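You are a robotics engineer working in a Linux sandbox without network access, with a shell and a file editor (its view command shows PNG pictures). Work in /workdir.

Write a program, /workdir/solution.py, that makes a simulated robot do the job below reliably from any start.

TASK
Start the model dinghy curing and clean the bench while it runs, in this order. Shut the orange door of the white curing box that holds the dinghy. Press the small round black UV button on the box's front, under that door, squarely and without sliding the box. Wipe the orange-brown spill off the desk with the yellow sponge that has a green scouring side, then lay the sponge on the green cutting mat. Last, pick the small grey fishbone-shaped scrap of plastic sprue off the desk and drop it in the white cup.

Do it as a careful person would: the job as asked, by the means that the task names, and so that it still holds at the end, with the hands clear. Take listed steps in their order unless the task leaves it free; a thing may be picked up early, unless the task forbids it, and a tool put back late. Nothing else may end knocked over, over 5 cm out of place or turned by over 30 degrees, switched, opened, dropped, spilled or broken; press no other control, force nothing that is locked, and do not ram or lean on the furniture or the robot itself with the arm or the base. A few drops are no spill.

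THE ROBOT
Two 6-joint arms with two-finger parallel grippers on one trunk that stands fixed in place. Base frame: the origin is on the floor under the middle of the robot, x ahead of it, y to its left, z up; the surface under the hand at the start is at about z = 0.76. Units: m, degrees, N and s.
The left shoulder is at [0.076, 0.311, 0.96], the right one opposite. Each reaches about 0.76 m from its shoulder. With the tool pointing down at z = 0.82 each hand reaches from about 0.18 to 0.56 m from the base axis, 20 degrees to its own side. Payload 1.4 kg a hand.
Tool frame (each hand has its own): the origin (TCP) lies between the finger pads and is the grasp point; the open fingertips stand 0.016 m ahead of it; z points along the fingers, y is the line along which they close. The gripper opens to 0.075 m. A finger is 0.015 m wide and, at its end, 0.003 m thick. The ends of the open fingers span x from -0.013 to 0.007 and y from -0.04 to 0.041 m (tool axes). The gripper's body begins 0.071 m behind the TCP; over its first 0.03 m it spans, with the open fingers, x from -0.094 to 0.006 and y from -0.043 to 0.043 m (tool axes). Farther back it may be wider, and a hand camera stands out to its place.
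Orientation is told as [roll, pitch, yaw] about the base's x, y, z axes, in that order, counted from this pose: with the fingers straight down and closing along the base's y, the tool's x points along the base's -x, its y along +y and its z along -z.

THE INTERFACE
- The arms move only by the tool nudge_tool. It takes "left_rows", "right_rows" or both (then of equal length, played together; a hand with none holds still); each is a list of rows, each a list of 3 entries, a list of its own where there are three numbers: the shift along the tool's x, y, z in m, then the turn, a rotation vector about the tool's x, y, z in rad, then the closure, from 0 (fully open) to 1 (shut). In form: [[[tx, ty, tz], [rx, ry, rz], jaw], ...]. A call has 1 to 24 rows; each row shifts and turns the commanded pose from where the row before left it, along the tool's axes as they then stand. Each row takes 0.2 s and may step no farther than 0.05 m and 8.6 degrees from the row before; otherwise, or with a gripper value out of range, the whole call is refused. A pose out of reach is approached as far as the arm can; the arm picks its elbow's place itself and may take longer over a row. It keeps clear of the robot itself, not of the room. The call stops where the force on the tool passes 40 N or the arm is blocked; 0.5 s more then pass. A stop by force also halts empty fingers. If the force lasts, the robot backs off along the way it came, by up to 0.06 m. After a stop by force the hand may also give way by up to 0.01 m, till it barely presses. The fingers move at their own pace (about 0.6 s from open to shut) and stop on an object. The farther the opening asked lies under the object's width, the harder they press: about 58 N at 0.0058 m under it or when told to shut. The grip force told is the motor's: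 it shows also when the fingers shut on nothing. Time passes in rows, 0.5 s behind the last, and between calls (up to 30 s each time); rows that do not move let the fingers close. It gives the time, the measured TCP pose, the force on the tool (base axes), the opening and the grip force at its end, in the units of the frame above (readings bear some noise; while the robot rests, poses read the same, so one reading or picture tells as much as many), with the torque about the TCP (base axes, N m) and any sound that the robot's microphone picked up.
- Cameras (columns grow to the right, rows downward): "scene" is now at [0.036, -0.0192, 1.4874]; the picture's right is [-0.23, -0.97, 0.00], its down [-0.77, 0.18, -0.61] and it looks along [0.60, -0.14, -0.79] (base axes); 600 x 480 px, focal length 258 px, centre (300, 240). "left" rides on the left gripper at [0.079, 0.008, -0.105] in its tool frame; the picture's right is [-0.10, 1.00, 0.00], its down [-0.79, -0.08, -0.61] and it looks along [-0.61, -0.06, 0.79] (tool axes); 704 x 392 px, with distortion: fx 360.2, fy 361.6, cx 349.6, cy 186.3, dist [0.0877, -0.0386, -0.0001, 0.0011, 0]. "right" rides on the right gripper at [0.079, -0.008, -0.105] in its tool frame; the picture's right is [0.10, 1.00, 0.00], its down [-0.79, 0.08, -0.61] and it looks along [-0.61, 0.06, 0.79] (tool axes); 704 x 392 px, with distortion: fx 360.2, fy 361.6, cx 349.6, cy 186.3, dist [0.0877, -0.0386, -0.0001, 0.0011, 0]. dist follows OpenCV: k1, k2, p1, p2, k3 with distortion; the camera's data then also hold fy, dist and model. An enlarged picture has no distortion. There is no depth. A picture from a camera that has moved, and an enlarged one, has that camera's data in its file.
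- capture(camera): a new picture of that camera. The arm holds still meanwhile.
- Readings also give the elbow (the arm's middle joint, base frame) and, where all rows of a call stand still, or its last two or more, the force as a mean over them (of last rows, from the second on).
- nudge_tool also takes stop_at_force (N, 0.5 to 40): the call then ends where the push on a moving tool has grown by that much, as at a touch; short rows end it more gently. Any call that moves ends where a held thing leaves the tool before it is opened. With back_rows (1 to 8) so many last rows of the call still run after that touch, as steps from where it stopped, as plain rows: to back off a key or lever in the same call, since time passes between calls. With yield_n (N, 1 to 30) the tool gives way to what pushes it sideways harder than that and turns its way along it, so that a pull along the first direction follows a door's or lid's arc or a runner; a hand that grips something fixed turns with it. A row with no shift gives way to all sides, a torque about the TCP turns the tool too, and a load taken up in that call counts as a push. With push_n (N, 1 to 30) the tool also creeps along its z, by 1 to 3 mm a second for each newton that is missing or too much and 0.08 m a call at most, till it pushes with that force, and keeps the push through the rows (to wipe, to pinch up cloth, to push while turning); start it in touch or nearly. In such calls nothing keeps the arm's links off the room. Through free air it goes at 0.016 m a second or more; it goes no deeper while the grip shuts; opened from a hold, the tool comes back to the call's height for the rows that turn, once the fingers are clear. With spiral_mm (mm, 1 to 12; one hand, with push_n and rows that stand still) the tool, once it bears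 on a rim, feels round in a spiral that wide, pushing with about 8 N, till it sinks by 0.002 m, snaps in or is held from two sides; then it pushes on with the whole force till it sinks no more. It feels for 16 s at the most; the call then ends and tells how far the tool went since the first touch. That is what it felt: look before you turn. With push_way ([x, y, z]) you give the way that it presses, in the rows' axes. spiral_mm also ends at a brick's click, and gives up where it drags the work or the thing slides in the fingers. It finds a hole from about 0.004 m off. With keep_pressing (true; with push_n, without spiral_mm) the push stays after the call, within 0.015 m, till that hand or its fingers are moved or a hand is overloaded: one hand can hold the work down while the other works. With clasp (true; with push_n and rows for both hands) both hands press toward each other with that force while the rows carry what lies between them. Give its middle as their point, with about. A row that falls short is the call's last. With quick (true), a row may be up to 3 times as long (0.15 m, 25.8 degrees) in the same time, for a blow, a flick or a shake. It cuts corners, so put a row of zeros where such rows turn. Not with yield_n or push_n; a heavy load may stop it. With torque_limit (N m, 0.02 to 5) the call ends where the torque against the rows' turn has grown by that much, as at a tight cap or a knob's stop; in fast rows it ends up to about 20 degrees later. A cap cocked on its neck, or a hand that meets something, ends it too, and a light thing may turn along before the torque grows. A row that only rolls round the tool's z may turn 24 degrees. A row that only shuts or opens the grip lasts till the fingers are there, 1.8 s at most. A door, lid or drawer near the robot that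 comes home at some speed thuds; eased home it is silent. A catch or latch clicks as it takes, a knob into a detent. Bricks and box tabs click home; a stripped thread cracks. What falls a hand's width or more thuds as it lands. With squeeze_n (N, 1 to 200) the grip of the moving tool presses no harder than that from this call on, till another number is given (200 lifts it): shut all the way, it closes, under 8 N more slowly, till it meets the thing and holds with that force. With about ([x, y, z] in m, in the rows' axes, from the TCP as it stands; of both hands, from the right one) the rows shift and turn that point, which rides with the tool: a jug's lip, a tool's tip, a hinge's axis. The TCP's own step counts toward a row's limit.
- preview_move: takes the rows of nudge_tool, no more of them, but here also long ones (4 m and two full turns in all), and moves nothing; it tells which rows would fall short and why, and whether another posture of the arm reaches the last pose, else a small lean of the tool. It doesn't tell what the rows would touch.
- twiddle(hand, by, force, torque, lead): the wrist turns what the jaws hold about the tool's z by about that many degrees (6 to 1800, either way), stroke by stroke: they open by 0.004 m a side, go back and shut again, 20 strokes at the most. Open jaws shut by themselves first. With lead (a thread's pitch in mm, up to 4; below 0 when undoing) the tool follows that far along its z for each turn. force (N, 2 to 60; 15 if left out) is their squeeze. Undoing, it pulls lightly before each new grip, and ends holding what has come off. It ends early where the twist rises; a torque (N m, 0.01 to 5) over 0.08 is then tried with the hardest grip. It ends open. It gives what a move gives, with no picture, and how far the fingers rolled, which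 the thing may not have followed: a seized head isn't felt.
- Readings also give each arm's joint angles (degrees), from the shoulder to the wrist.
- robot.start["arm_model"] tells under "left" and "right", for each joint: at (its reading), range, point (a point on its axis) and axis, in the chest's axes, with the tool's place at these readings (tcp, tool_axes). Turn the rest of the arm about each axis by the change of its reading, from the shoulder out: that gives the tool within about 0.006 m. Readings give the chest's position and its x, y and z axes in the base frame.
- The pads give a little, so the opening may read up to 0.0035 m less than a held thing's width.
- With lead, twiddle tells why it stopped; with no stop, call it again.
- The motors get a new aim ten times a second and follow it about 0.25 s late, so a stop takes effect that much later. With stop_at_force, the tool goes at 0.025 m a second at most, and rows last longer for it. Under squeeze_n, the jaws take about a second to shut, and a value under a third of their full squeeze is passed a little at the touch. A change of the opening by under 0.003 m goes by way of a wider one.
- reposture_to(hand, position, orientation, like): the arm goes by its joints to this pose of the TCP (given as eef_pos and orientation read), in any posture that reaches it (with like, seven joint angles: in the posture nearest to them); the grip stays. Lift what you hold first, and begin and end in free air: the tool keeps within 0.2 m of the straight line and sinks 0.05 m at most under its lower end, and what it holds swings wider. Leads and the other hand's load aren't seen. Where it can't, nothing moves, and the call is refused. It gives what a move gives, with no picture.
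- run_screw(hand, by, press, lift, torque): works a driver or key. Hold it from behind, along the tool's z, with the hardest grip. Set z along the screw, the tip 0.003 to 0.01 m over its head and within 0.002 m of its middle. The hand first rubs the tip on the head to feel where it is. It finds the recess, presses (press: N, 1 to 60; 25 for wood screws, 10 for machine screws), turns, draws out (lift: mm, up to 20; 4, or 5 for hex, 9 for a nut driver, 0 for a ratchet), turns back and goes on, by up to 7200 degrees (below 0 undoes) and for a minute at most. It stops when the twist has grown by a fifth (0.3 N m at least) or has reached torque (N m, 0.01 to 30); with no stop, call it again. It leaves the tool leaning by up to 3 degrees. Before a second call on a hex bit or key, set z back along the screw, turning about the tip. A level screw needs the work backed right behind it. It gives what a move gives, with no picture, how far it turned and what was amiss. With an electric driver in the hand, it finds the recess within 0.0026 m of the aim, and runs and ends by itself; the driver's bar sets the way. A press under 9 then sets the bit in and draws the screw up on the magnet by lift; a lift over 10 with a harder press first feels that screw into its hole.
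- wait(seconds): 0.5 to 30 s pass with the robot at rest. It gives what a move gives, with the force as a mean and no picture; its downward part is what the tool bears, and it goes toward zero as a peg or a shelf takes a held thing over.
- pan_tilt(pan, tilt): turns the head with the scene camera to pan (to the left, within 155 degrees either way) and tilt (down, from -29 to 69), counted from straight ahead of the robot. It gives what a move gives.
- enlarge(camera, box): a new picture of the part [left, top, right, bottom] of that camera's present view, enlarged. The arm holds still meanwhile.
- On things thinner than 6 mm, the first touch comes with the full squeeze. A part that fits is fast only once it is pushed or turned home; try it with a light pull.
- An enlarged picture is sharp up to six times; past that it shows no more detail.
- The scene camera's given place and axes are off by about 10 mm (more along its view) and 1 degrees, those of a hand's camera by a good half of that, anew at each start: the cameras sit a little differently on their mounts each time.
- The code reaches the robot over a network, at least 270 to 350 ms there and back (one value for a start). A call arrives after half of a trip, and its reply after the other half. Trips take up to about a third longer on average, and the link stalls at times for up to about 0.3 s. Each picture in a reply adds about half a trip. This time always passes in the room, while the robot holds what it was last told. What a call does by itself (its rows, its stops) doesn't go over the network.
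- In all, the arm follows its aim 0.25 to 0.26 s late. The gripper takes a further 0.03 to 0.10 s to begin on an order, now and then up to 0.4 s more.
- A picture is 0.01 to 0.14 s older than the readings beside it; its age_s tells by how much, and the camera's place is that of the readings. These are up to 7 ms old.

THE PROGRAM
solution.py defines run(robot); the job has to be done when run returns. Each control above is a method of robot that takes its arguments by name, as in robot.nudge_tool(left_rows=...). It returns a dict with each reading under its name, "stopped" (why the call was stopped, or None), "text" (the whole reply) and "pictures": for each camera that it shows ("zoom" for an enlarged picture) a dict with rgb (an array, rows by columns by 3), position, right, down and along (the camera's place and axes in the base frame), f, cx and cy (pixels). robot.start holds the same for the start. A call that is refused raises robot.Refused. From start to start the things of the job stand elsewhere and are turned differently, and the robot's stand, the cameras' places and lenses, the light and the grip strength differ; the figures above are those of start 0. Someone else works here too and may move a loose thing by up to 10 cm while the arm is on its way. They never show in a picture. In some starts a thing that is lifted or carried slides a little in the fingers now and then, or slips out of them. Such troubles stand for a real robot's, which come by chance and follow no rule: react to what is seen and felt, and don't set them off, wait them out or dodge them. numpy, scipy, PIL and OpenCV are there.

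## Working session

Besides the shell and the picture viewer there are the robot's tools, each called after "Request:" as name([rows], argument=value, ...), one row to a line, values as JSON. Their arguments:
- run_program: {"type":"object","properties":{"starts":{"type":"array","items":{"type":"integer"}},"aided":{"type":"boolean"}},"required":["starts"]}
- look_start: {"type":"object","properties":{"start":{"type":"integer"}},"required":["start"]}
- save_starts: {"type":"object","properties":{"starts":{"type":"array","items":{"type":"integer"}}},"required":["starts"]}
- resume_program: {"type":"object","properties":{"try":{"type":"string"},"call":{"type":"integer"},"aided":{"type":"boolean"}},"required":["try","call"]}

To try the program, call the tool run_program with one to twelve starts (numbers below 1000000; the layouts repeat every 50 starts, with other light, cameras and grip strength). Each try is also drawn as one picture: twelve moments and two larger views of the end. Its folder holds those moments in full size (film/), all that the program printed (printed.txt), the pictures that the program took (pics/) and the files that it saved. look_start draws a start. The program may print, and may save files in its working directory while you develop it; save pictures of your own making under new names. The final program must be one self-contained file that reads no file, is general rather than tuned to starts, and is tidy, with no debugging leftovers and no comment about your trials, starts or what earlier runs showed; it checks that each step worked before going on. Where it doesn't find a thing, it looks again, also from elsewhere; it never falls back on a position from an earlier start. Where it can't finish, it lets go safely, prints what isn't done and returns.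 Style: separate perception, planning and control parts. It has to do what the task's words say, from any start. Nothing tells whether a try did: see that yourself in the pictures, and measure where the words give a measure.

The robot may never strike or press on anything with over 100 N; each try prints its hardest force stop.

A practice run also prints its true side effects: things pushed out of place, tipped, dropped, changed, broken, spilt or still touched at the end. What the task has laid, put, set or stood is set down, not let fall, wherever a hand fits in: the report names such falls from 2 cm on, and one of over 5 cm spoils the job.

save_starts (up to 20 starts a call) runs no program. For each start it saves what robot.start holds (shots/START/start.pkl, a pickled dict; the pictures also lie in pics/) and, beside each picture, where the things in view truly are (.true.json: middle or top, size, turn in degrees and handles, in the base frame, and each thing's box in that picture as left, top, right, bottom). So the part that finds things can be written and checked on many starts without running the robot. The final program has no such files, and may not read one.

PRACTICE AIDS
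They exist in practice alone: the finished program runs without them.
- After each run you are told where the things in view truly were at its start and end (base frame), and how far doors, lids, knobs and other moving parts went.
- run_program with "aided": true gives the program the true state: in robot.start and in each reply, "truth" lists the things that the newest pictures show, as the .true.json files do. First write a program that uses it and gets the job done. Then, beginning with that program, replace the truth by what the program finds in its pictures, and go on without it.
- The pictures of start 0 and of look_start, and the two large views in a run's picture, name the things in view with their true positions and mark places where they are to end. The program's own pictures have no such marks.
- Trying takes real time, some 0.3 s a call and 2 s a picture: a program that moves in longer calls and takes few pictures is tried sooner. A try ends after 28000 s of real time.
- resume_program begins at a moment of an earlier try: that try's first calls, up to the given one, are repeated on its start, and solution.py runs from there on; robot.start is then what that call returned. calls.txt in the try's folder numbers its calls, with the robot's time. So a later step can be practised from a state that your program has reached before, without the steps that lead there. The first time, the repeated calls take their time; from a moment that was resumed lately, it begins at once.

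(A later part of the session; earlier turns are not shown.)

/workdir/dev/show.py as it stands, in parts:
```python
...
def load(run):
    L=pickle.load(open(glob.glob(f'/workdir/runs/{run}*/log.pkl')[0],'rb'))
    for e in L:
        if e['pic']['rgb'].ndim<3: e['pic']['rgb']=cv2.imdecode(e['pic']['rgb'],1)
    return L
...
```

View /workdir/pics/s40_retry.png

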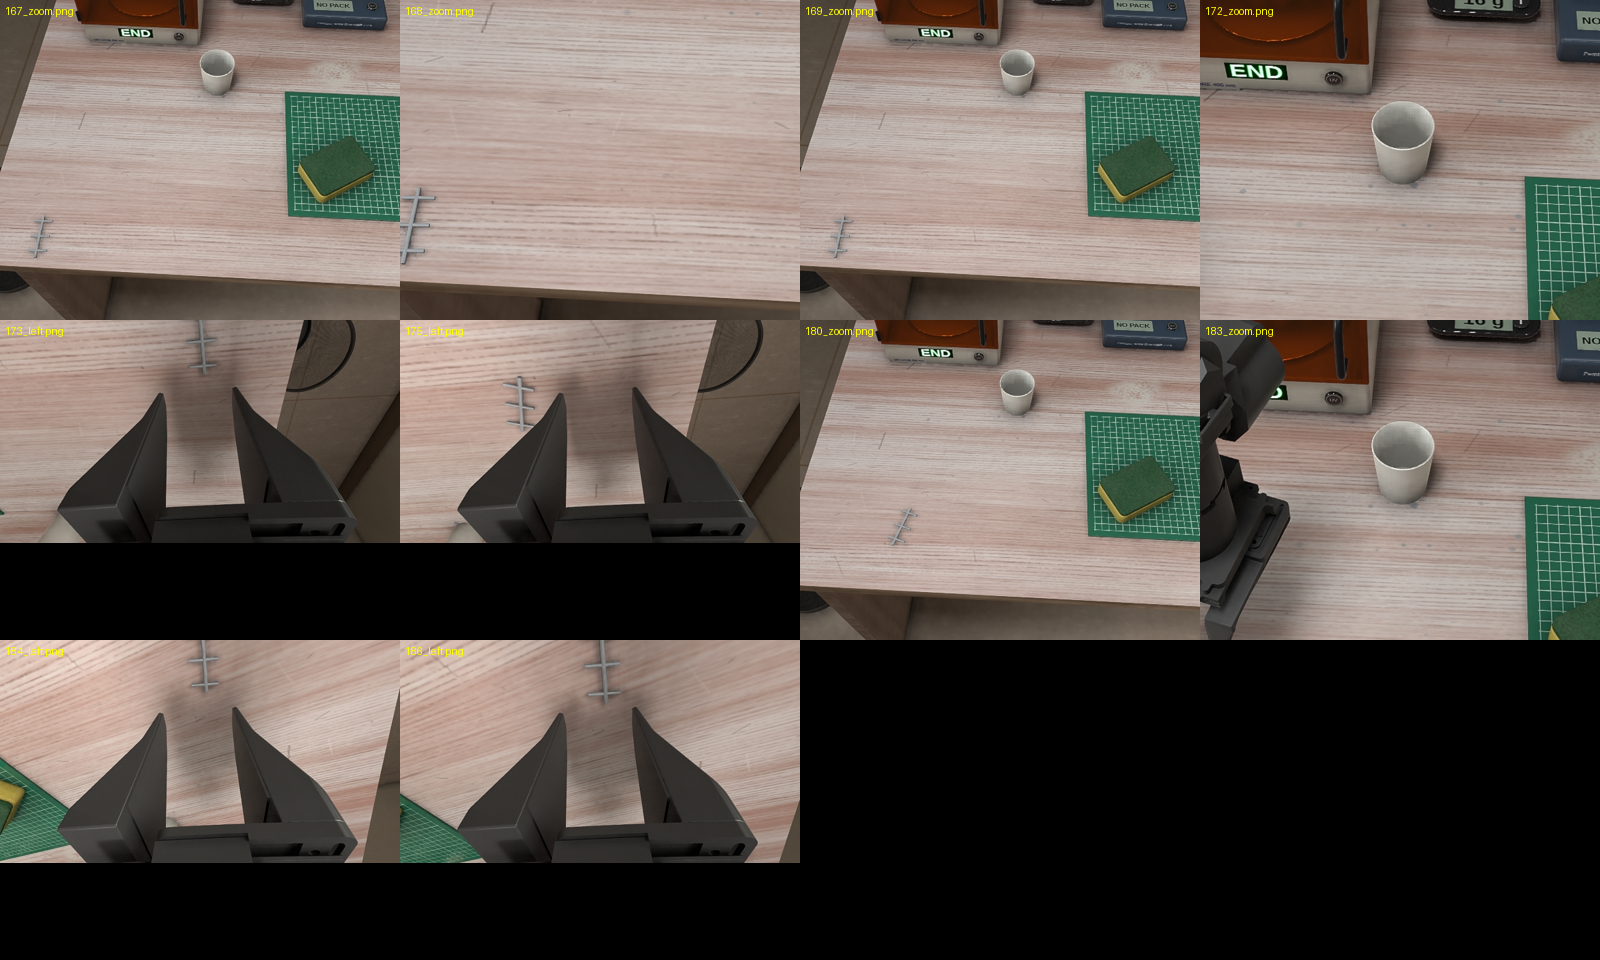

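```bash
cd /workdir/runs/052_start40/pics; python3 - <<'E'
import json, numpy as np
def desk(f,u,v):
    j=json.load(open(f)); u*=1.5; v*=1.5
    d=np.array(j['along'])+np.array(j['right'])*(u-j['cx'])/j['f']+np.array(j['down'])*(v-j['cy'])/j['f']
    p=np.array(j['position']); return p+d*(0.762-p[2])/d[2]
a=desk('169_zoom.json',41,236); b=desk('180_zoom.json',103,207); print(a,b,np.linalg.norm(a-b))
for f in ['173_left.json','175_left.json']:
    j=json.load(open(f)); print(f, np.round(j['position'],3), np.round(j['along'],2))
E
cd /workdir; cmp solution.py runs/052_start49/solution.py && echo same; grep -nE "open\(|pickle|truth|imwrite|\.save|sleep|import os|start [0-9]" solution.py; sed -n 1430,1700p solution.py
```

```text
[0.2803366  0.27521659 0.762     ] [0.32833029 0.19510433 0.762     ] 0.09338827415799206
173_left.json [0.23  0.264 0.957] [ 0.57 -0.01 -0.82]
175_left.json [0.233 0.268 0.932] [ 0.57 -0.02 -0.82]
same

    def grip(self, name, force, narrowest, widest):
        """Shut the fingers with that force on a thing whose width lies between the two."""
        self.shut(force)
        self.taken_at, self.held_width = self.pose, self.opening
        if not narrowest < self.opening < widest:
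            raise Trouble("the %s was missed" % name)


# =============================================================================
# The job
# =============================================================================

HEAD_DIRECTIONS = ((3.0, 55.0), (25.0, 50.0), (-20.0, 50.0), (3.0, 42.0))
FINDERS = {"cup": find_cup, "sponge": find_sponge, "sprue": find_sprue}
NEAR_FINDERS = {"cup": trace_cup, "sponge": partial(find_sponge, near=True), "sprue": partial(find_sprue, near=True)}
ONE_DROP, FEW_DROPS = 2e-5, 8e-5
TRIES = 10


class Job:
    """Each step first looks whether it is done. If not, it acts; it is then called again."""

    def __init__(self, robot):
        self.head, self.bench = Head(robot), Bench()
        self.left, self.right = Hand(robot, "left"), Hand(robot, "right")
        self.arms, self.home_direction = [], None
        self.idle_display = self.stained = None
        self.cup_home, self.cup_turn = None, 0.0
        self.cup_was_missed = self.sponge_taken = self.sprue_taken = False

    def hand_of(self, arm):
        return self.left if arm.side > 0 else self.right

    # ---- Looking ----------------------------------------------------------------

    def park(self):
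        for hand in (self.left, self.right):
            if hand.taken_at is not None:
                raise Trouble("the %s hand has not let go" % hand.name)
            if apart(hand.goal, rest_pose(hand.arm)) > 0.05:
                hand.travel(rest_pose(hand.arm), self.bench.solids())
            hand.renew_command()

    def box_view(self):
        return self.head.close_up(apply(self.bench.box, [-0.03, 0.0, 0.1]), 0.17)

    def map_fixtures(self):
        """Find the mat, calibrate the head camera on it, and find the box and its door."""
        bench, head = self.bench, self.head
        for direction in HEAD_DIRECTIONS:
            head.turn(*direction)
            try:
                mat = rough_mat(head.frame)
                correction, bench.mat = calibrate_head(head.close_up(mat[:3, 3], 0.21), mat)
            except Trouble:
                continue
            head.correct(correction)
            bench.box = find_box(head.frame, [0.6, 0.0], 0.45)
            if bench.box is not None:
                bench.box = find_box(self.box_view(), bench.box[:3, 3], 0.03)
            if bench.box is not None:
                self.home_direction = direction
                return
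        raise DeadEnd("not found: mat or box")

    def desk_views(self, from_elsewhere):
        """Views of the desk, each with the point that it is aimed at: by the head, and then from elsewhere."""
        mat, box = self.bench.mat[:3, 3], self.bench.box[:3, 3]
        middles = [0.5 * (mat + box) - [0.13, -0.08, 0.0], mat + [0.05, 0.05, 0.0], box - [0.25, -0.1, 0.0]]
        for middle in middles:
            yield self.head.close_up(middle, 0.3), middle
        if from_elsewhere:
            for direction in HEAD_DIRECTIONS[1:3]:
                self.head.turn(*direction)
                view = self.head.close_up(middles[0], 0.3)
                self.head.turn(*self.home_direction)
                yield view, middles[0]
            for arm, middle in itertools.product(self.arms, (box - [0.12, 0.0, 0.0], middles[0], middles[1])):
                pose = overview_pose(arm, middle, 0.0)
                if arm.slack(arm.joints(pose))[0] > 2.0:
                    self.hand_of(arm).travel(pose, self.bench.solids())
                    view = self.hand_of(arm).look()
                    self.park()
                    yield view, middle

    def survey(self, *needed):
        """With the arms parked, bring the loose things' poses up to date. Those needed are searched for."""
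        self.park()
        missing = set(FINDERS)
        for count, (view, middle) in enumerate(self.desk_views(from_elsewhere=True), 1):
            for name in sorted(missing):
                pose = FINDERS[name](view, middle, 0.36)
                if pose is not None:
                    setattr(self.bench, name, pose)
                    missing.remove(name)
            if not missing or (count >= 3 and missing.isdisjoint(needed)):
                return
        raise DeadEnd("not found: " + ", ".join(sorted(missing.intersection(needed))))

    def map_spill(self):
        for view, middle in self.desk_views(from_elsewhere=True):
            self.stained = find_spill(view, middle, 0.25)
            if self.stained is not None:
                self.bench.spill = self.stained[is_wet(view, self.stained[None])[0]]
                return
        raise DeadEnd("not found: spill")

    def look_at_spill(self, overlooked):
        """Bring up to date what is left of the spill. Drops of less than that area count as none."""
        wet = self.stained[is_wet(self.head.close_up(self.stained.mean(0), 0.15), self.stained[None])[0]]
        self.bench.spill = wet if len(wet) * SPILL_GRID ** 2 > overlooked else wet[:0]

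    def check_cup(self, hand):
        """Before the hand goes low: is the cup, if the head can see its place, still there?

        The arm's shadow can hide the cup too, so a cup that is merely not seen stops the hand only once.
        """
        if self.bench.cup is None:
            return
        place = self.bench.cup[:3, 3]
        seen = find_cup(self.head.close_up(place, 0.16), place, 0.12)
        outline = place + grid([-CUP_RADIUS, CUP_RADIUS], [-CUP_RADIUS, CUP_RADIUS], [0.0, CUP_HEIGHT]).reshape(-1, 3)
        in_sight = hidden_part(hand.arm, hand.joints, hand.load, self.head.eye, outline)[0] == 0.0
        if seen is None and in_sight and not self.cup_was_missed:
            self.cup_was_missed = True
            raise Trouble("the cup is not where it was")
        if seen is not None and apart(seen, self.bench.cup) > 0.025:
            raise Trouble("the cup has been moved")

    def sprue_shows_in_cup(self):
        """Unless the sprue is seen on the desk, look into the cup: with the head, then from above with a hand."""
        self.bench.sprue = None
        self.survey("cup")
        if self.bench.sprue is not None:
            return False
        place = self.bench.cup[:3, 3]
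        if sprue_is_in_cup(self.head.close_up(place, 0.06), self.bench.cup):
            return True
        for arm in self.arms:
            pose = plan_look_into_cup(arm, self.bench)
            if pose is not None:
                self.hand_of(arm).travel(pose, self.bench.solids())
                view = self.hand_of(arm).look()
                self.park()
                seen = trace_cup(view, place, 0.03)
                if seen is not None and sprue_is_in_cup(view, seen):
                    return True
        return False

    def calibrate(self, hand):
        """Find the hand camera's true place by the fingertips, then the arm's true shape by the mat."""
        views, joints = [], []
        hand.open_to(FULL_OPENING)
        for turn in (-20.0, 20.0, 0.0, -35.0, 35.0):
            hand.travel(overview_pose(hand.arm, self.bench.mat[:3, 3], turn), self.bench.solids())
            views.append(hand.look())
            joints.append(hand.joints)
            mount = calibrate_mount(views, hand.told_mount, hand.opening) if len(views) > 1 else None
            if mount is not None:
                arm = calibrate_arm(hand.arm.side, list(zip(joints, map(mat_outline, views))), mount, self.bench.mat)
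                if arm is not None:
                    hand.arm, hand.mount = arm, mount
                    self.arms.append(arm)
                    return
        raise Trouble("the %s arm could not be calibrated" % hand.name)

    # ---- Taking and leaving things ----------------------------------------------

    def home_in(self, hand, name, grasp, opening):
        """Bring the open hand close over a grasp, going by its own camera.

        Tells where the thing appears to the hand, and the grasp on it there.
        """
        seen = expected = getattr(self.bench, name)
        grip = np.linalg.inv(expected) @ grasp
        self.bench.tried_grasps.append(grasp)
        hand.open_to(opening)
        hand.travel(approach(grasp)[0], self.bench.solids())
        if name != "cup":
            self.check_cup(hand)
        for reach in (0.035, 0.015, 0.015):
            before, seen = seen, NEAR_FINDERS[name](hand.look(), seen[:3, 3], reach)
            if seen is None:
                raise Trouble("the %s is not where it was" % name)
            turn = (yaw_of(seen) - yaw_of(expected) + 90.0) % 180.0 - 90.0
            if abs(turn) > 20.0 or apart(seen, expected) > 0.035:
                raise Trouble("the %s has been moved" % name)
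            seen = on_desk(seen[0, 3], seen[1, 3], yaw_of(expected) + turn, seen[2, 3])
            if reach < 0.02 and apart(seen, before) < 0.004:
                break
            hand.line(approach(seen @ grip)[1], step=0.012)
        return seen, seen @ grip

    def straddle(self, hand, name, seen, grasp):
        """Lower the open fingers round a thing. A sponge that tilts under a fingertip is noticed before it topples."""
        hand.creep([drawn_back(grasp, distance) for distance in (0.037, 0.034, 0.03, 0.025, 0.02, 0.015)])
        if name == "sponge":
            now = find_sponge(hand.look(), seen[:3, 3], 0.015, near=True)
            if now is None or np.linalg.norm((now - seen)[:3, 3]) > 0.006:
                raise Trouble("the sponge does not lie still between the fingers")
        hand.creep([drawn_back(grasp, 0.007), grasp])

    def withdraw(self, hand, opening):
        hand.open_to(opening)
        hand.line(hand.pose, plan_withdrawal(hand.arm, hand.pose, self.bench.solids(), opening), step=0.012)

    def release_sponge(self, hand):
        """Lift the open fingers off the sponge and feel whether it clings to them. If so, take it down again."""
        for _ in range(3):
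            hand.open_to(FULL_OPENING)
            down = hand.pose
            hand.line(down, shifted(drawn_back(down, 0.025), 0.022 * UP), step=0.008)
            hand.shut(8.0)
            if hand.is_shut:
                return self.withdraw(hand, 0.0)
            hand.taken_at = down
            hand.line(down, step=0.005)
        raise Trouble("the sponge clings to the fingers")

    def let_go(self):
        """Set down what a hand still holds, here or else where it was taken. Draw the hands back and park them."""
        for hand in (self.left, self.right):
            if hand.taken_at is None and apart(hand.goal, rest_pose(hand.arm)) < 0.05:
                continue
            hand.renew_command()
            if hand.still_holds():
                if not can_set_down(hand.arm, self.bench, hand.goal, hand.taken_at, hand.opening, hand.load):
                    above = plan_return(hand.arm, self.bench, hand.taken_at, hand.opening, hand.load)
                    hand.travel(above, self.bench.solids())
                hand.line(shifted(hand.goal, (hand.taken_at[2, 3] - hand.goal[2, 3] - 0.002) * UP), step=0.005)
                hand.open_to(FULL_OPENING)
            self.withdraw(hand, FULL_OPENING * (1 - hand.jaw))
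        self.park()

    def move_cup(self, places, turns, place_costs):
        """Carry the cup, just clear of the desk, to one of the places. Tells to which."""
        bench = self.bench
        arm, grasp, place, turn = plan_cup_move(self.arms, bench, places, turns, place_costs)
        hand, shift = self.hand_of(arm), place - bench.cup[:3, 3]
        seen, grasp = self.home_in(hand, "cup", grasp, FULL_OPENING)
        self.straddle(hand, "cup", seen, grasp)
        hand.grip("cup", 8.0, 0.044, 0.062)
        if self.cup_home is None:
            self.cup_home = bench.cup
        way = [carried(hand.pose, seen[:3, 3], part * shift, part * turn) for part in np.linspace(0.0, 1.0, 5)]
        try:
            hand.line(*[shifted(pose, CUP_LIFT * UP) for pose in way], step=0.008)
            hand.line(shifted(way[-1], -0.004 * UP), step=0.003)
            hand.settle(tries=1)
        finally:
            moved = hand.pose @ np.linalg.inv(hand.taken_at)
            bench.cup = on_desk(*apply(moved, bench.cup[:3, 3])[:2])
            self.cup_turn += yaw_of(moved)
        bench.tried_grasps.clear()
        self.withdraw(hand, FULL_OPENING)
        return place

    def stand_cup_aside(self, places):
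        self.move_cup(places, (0.0, -30.0, 30.0, -60.0, 60.0), cramp_costs(self.bench, places))

    def make_room_for(self, plan):
        """Move the cup to where it lets the plan succeed. Tells whether that can be done."""
        try:
            self.stand_cup_aside(cup_places_that_allow(plan, self.arms, self.bench))
        except DeadEnd:
            return False
        return True

    def drag_sprue_nearer(self):
        arm, touch, shift = plan_sprue_drag(self.arms, self.bench)
```

```bash
cd /workdir; sed -n 1700,1948p solution.py
```

```text
        arm, touch, shift = plan_sprue_drag(self.arms, self.bench)
        hand = self.hand_of(arm)
        _, touch = self.home_in(hand, "sprue", touch, SPRUE_OPENING)
        hand.open_to(0.0)
        hand.line(shifted(touch, 0.01 * UP), step=0.008)
        hand.settle()
        hand.line(shifted(touch, -0.005 * UP), shifted(touch, shift - 0.005 * UP), step=0.004, keep_trim=True)
        self.withdraw(hand, 0.0)

    def carry_sponge(self, hand, held, end):
        start = hand.goal @ held
        hand.line(*plan_low_carry(hand.arm, self.bench, held, shifted(start, (end[2, 3] - start[2, 3]) * UP), end))

    # ---- Steps ------------------------------------------------------------------

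    def get_ready(self):
        self.park()
        if self.home_direction is None:
            self.map_fixtures()
        self.bench.door_angle = find_door_angle(self.box_view(), self.bench.box) or 0.0
        if not self.arms:
            self.calibrate(self.left)
            self.park()
        if self.stained is None:
            self.map_spill()
        if len(self.arms) < 2:
            self.calibrate(self.right)
        return True

    def cup_is_clear_of_box(self):
        """Stands the cup aside if the door would hit it or it bars the way to the button."""
        bench, arm = self.bench, self.left.arm
        self.survey("cup")
        if cup_gap_to_start(arm, bench, bench.cup[None, :3, 3])[0] > 0.012:
            return True
        places = free_cup_places(bench)
        try:
            self.stand_cup_aside(places[cup_gap_to_start(arm, bench, places) > 0.025])
        except DeadEnd:
            if not DOOR_SHUT < bench.door_angle < DOOR_WIDE - 15.0:
                raise
            self.open_door_wide()
        return False

    def open_door_wide(self):
        """Makes way for a hand to a cup that stands behind the door."""
        bench, hand = self.bench, self.left
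        way = door_way(door_pull_pose, bench.box, bench.door_angle - 10.0, DOOR_WIDE)
        hand.open_to(0.0)
        hand.travel(shifted(way[0], 0.05 * UP), bench.solids())
        hand.line(*way, step=0.006)
        bench.door_angle = DOOR_WIDE
        hand.line(way[-3], shifted(way[-3], 0.06 * UP), step=0.008)

    def shut_door(self):
        bench, hand = self.bench, self.left
        self.park()
        angle = find_door_angle(self.box_view(), bench.box)
        if angle is None:
            raise Trouble("the door is not to be seen")
        bench.door_angle = angle
        if angle < DOOR_SHUT:
            return True
        if not self.cup_is_clear_of_box():
            return False
        aimed = 13.0
        way = door_way(door_push_pose, bench.box, angle + 14.0, aimed)
        hand.open_to(0.0)
        hand.travel(drawn_back(way[0], 0.02), bench.solids())
        self.check_cup(hand)
        hand.line(*way, step=0.01)
        before = np.inf
        for _ in range(8):
            angle = find_door_angle(self.box_view(), bench.box)
            if angle is None or angle < 0.4 or before - 0.3 < angle < DOOR_SHUT or aimed < -10.0:
                break
            before, aimed = angle, aimed - (angle - 3.0 if angle > 5.0 else angle)
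            hand.line(door_push_pose(bench.box, aimed), step=0.003 if angle > 5.0 else 0.0005)
        bench.door_angle = angle or 0.0
        self.withdraw(hand, 0.0)
        return False

    def press_button(self):
        bench, hand = self.bench, self.left
        if bench.door_angle >= DOOR_SHUT:
            raise DeadEnd("the UV light is not to be started with the door open")
        self.park()
        display = read_display(self.box_view(), bench.box)
        if self.idle_display is None:
            self.idle_display = display
        if (display * self.idle_display).sum() < 0.8:
            return True
        if not self.cup_is_clear_of_box():
            return False
        roll = plan_press(hand.arm, bench)
        hand.open_to(0.0)
        hand.travel(press_way(bench.box, roll)[0], bench.solids())
        self.check_cup(hand)
        seen = self.sight_button(hand, button_views(bench.box, roll), bench.box)
        seen = self.sight_button(hand, [press_pose(seen, roll, 0.026, aside=aside) for aside in (0.0, -0.008)], seen)
        hand.line(press_pose(seen, roll, 0.009), step=0.006, keep_trim=True)
        hand.settle(0.002)
        hand.press_till_click(press_pose(seen, roll, 0.005), seen[:3, 0], 0.014)
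        hand.line(press_pose(seen, roll, 0.015, 0.006), press_pose(seen, roll, 0.06, 0.035), step=0.012)
        return False

    def sight_button(self, hand, poses, box):
        """Look from one pose after the other until the button shows. Tells where the box appears to the hand."""
        for pose in poses:
            hand.line(pose, step=0.008, keep_trim=True)
            hand.settle(0.002)
            seen = find_button(hand.look(), box)
            if seen is not None:
                return seen
        raise Trouble("the button is not to be seen")

    def put_cup_back(self):
        """To where it was taken from or, if the hand has no room there, close by."""
        if self.cup_home is None:
            return True
        self.survey("cup")
        if apart(self.bench.cup, self.cup_home) < 0.01 and abs(self.cup_turn) < 15.0:
            self.cup_home = None
            return True
        places, costs = places_round(self.cup_home)
        self.cup_home = on_desk(*self.move_cup(places, [-self.cup_turn], costs)[:2])
        return False

    def wipe_and_lay_sponge(self):
        bench = self.bench
        self.survey("sponge")
        if self.sponge_taken:
            self.look_at_spill(FEW_DROPS)
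        corners = apply(np.linalg.inv(bench.mat) @ bench.sponge, grid([-0.5, 0.5], [-0.5, 0.5], [0.0]) * SPONGE_SIZE)
        if not len(bench.spill) and (np.abs(corners[..., :2]) < MAT_SIZE[:2] / 2).all():
            return True
        plan = plan_sponge_grasp(self.arms, bench)
        if plan is None:
            if not self.make_room_for(plan_sponge_grasp):
                raise DeadEnd("the sponge is out of reach")
            return False
        hand = self.hand_of(plan[0])
        seen, grasp = self.home_in(hand, "sponge", plan[1], FULL_OPENING)
        self.straddle(hand, "sponge", seen, grasp)
        hand.grip("sponge", 15.0, 0.02, 0.068)
        held, offset = np.linalg.inv(hand.pose) @ seen, seen[:3, 3] - bench.sponge[:3, 3]
        hand.load, bench.sponge, self.sponge_taken = sponge_load(held), None, True
        for depth in (0.008, 0.01, 0.012, 0.014):
            if not len(bench.spill):
                break
            strokes = shifted(plan_wipe(hand.arm, bench, held)[0], offset)
            self.carry_sponge(hand, held, strokes[0])
            self.check_cup(hand)
            hand.line(*shifted(strokes @ np.linalg.inv(held), -depth * UP), step=0.01)
            aside = plan_step_aside(hand.arm, bench, shifted(hand.goal, (depth + SPONGE_LIFT) * UP), hand.load,
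                                    self.head.eye, self.stained[::7])
            self.carry_sponge(hand, held, shifted(aside @ held, -SPONGE_LIFT * UP))
            self.look_at_spill(ONE_DROP)
        end = plan_laying(hand.arm, bench, held)[0]
        self.carry_sponge(hand, held, shifted(end, offset))
        hand.line(shifted(end @ np.linalg.inv(held), offset - 0.003 * UP), step=0.005)
        bench.sponge = end
        self.release_sponge(hand)
        return False

    def drop_sprue(self):
        bench = self.bench
        if self.sprue_taken and self.sprue_shows_in_cup():
            return True
        self.survey("sprue", "cup")
        plan = plan_sprue_grasp(self.arms, bench)
        if plan is None:
            if not self.make_room_for(plan_sprue_grasp):
                self.drag_sprue_nearer()
            return False
        hand = self.hand_of(plan[0])
        seen, grasp = self.home_in(hand, "sprue", plan[1], SPRUE_OPENING)
        hand.touch_desk(grasp)
        hand.grip("sprue", 20.0, 0.018, 0.032)
        held = np.linalg.inv(grasp) @ seen
        hand.load, self.sprue_taken = sprue_load(held), True
        hand.line(shifted(grasp, 0.05 * UP), step=0.008)
        way = self.aim_at_cup(hand, held)
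        hand.line(shifted(hand.goal, max(way[0][2, 3] - hand.goal[2, 3], 0.0) * UP), way[0], step=0.012)
        hand.settle()
        hand.line(way[1], step=0.008)
        hand.settle()
        hand.creep(between(way[1], way[2], 0.008))
        if hand.error @ UP > 0.011:
            hand.line(way[1], way[0], step=0.008)
            raise Trouble("the sprue does not go into the cup")
        hand.open_to(SPRUE_OPENING)
        hand.line(shifted(hand.goal, 0.035 * UP), step=0.008)
        self.withdraw(hand, SPRUE_OPENING)
        return False

    def aim_at_cup(self, hand, held):
        """Carry the sprue near the cup. Tells the way into it, going by the hand's camera."""
        bench = self.bench
        for side in (1, -1, 1):
            way, spare = plan_drop(hand.arm, bench, held)
            if spare < 0.002:
                raise Trouble("the cup is out of reach")
            hand.travel(plan_cup_view(hand.arm, bench, held, way[0], side), bench.solids())
            seen = trace_cup(hand.look(), bench.cup[:3, 3], 0.035)
            if seen is not None and apart(seen, bench.cup) < 0.035:
                return shifted(way, seen[:3, 3] - bench.cup[:3, 3])
            nearby = spots(bench.cup[:3, 3], 0.12, 0.03).reshape(-1, 3)
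            hand.travel(plan_step_aside(hand.arm, bench, shifted(hand.taken_at, 0.09 * UP), hand.load,
                                        self.head.eye, nearby), bench.solids())
            seen = find_cup(self.head.close_up(bench.cup[:3, 3], 0.2), bench.cup[:3, 3], 0.15)
            if seen is None:
                break
            bench.cup = seen
        raise Trouble("the cup is not where it was")

    def attempt(self, step):
        """Call a step until it finds itself done, letting go safely after each trouble."""
        for _ in range(TRIES):
            try:
                if step():
                    return True
            except Exception as trouble:
                print("Trouble:", trouble)
                self.recover()
                if isinstance(trouble, DeadEnd):
                    break
        return False

    def recover(self):
        for _ in range(3):
            try:
                return self.let_go()
            except Exception as trouble:
                print("Trouble while letting go:", trouble)


def run(robot):
    job = Job(robot)
    steps = [("shut the door", job.shut_door),
             ("press the UV button", job.press_button),
             (None, job.put_cup_back),  # May be left till the end if something is in its way.
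             ("wipe the spill and lay the sponge on the mat", job.wipe_and_lay_sponge),
             ("drop the sprue in the cup", job.drop_sprue),
             ("put the cup back", job.put_cup_back)]
    ready = job.attempt(job.get_ready)
    not_done = [name for name, step in steps if not (ready and job.attempt(step)) and name]
    job.recover()
    print("Not done: " + "; ".join(not_done) if not_done else "All done.")
```

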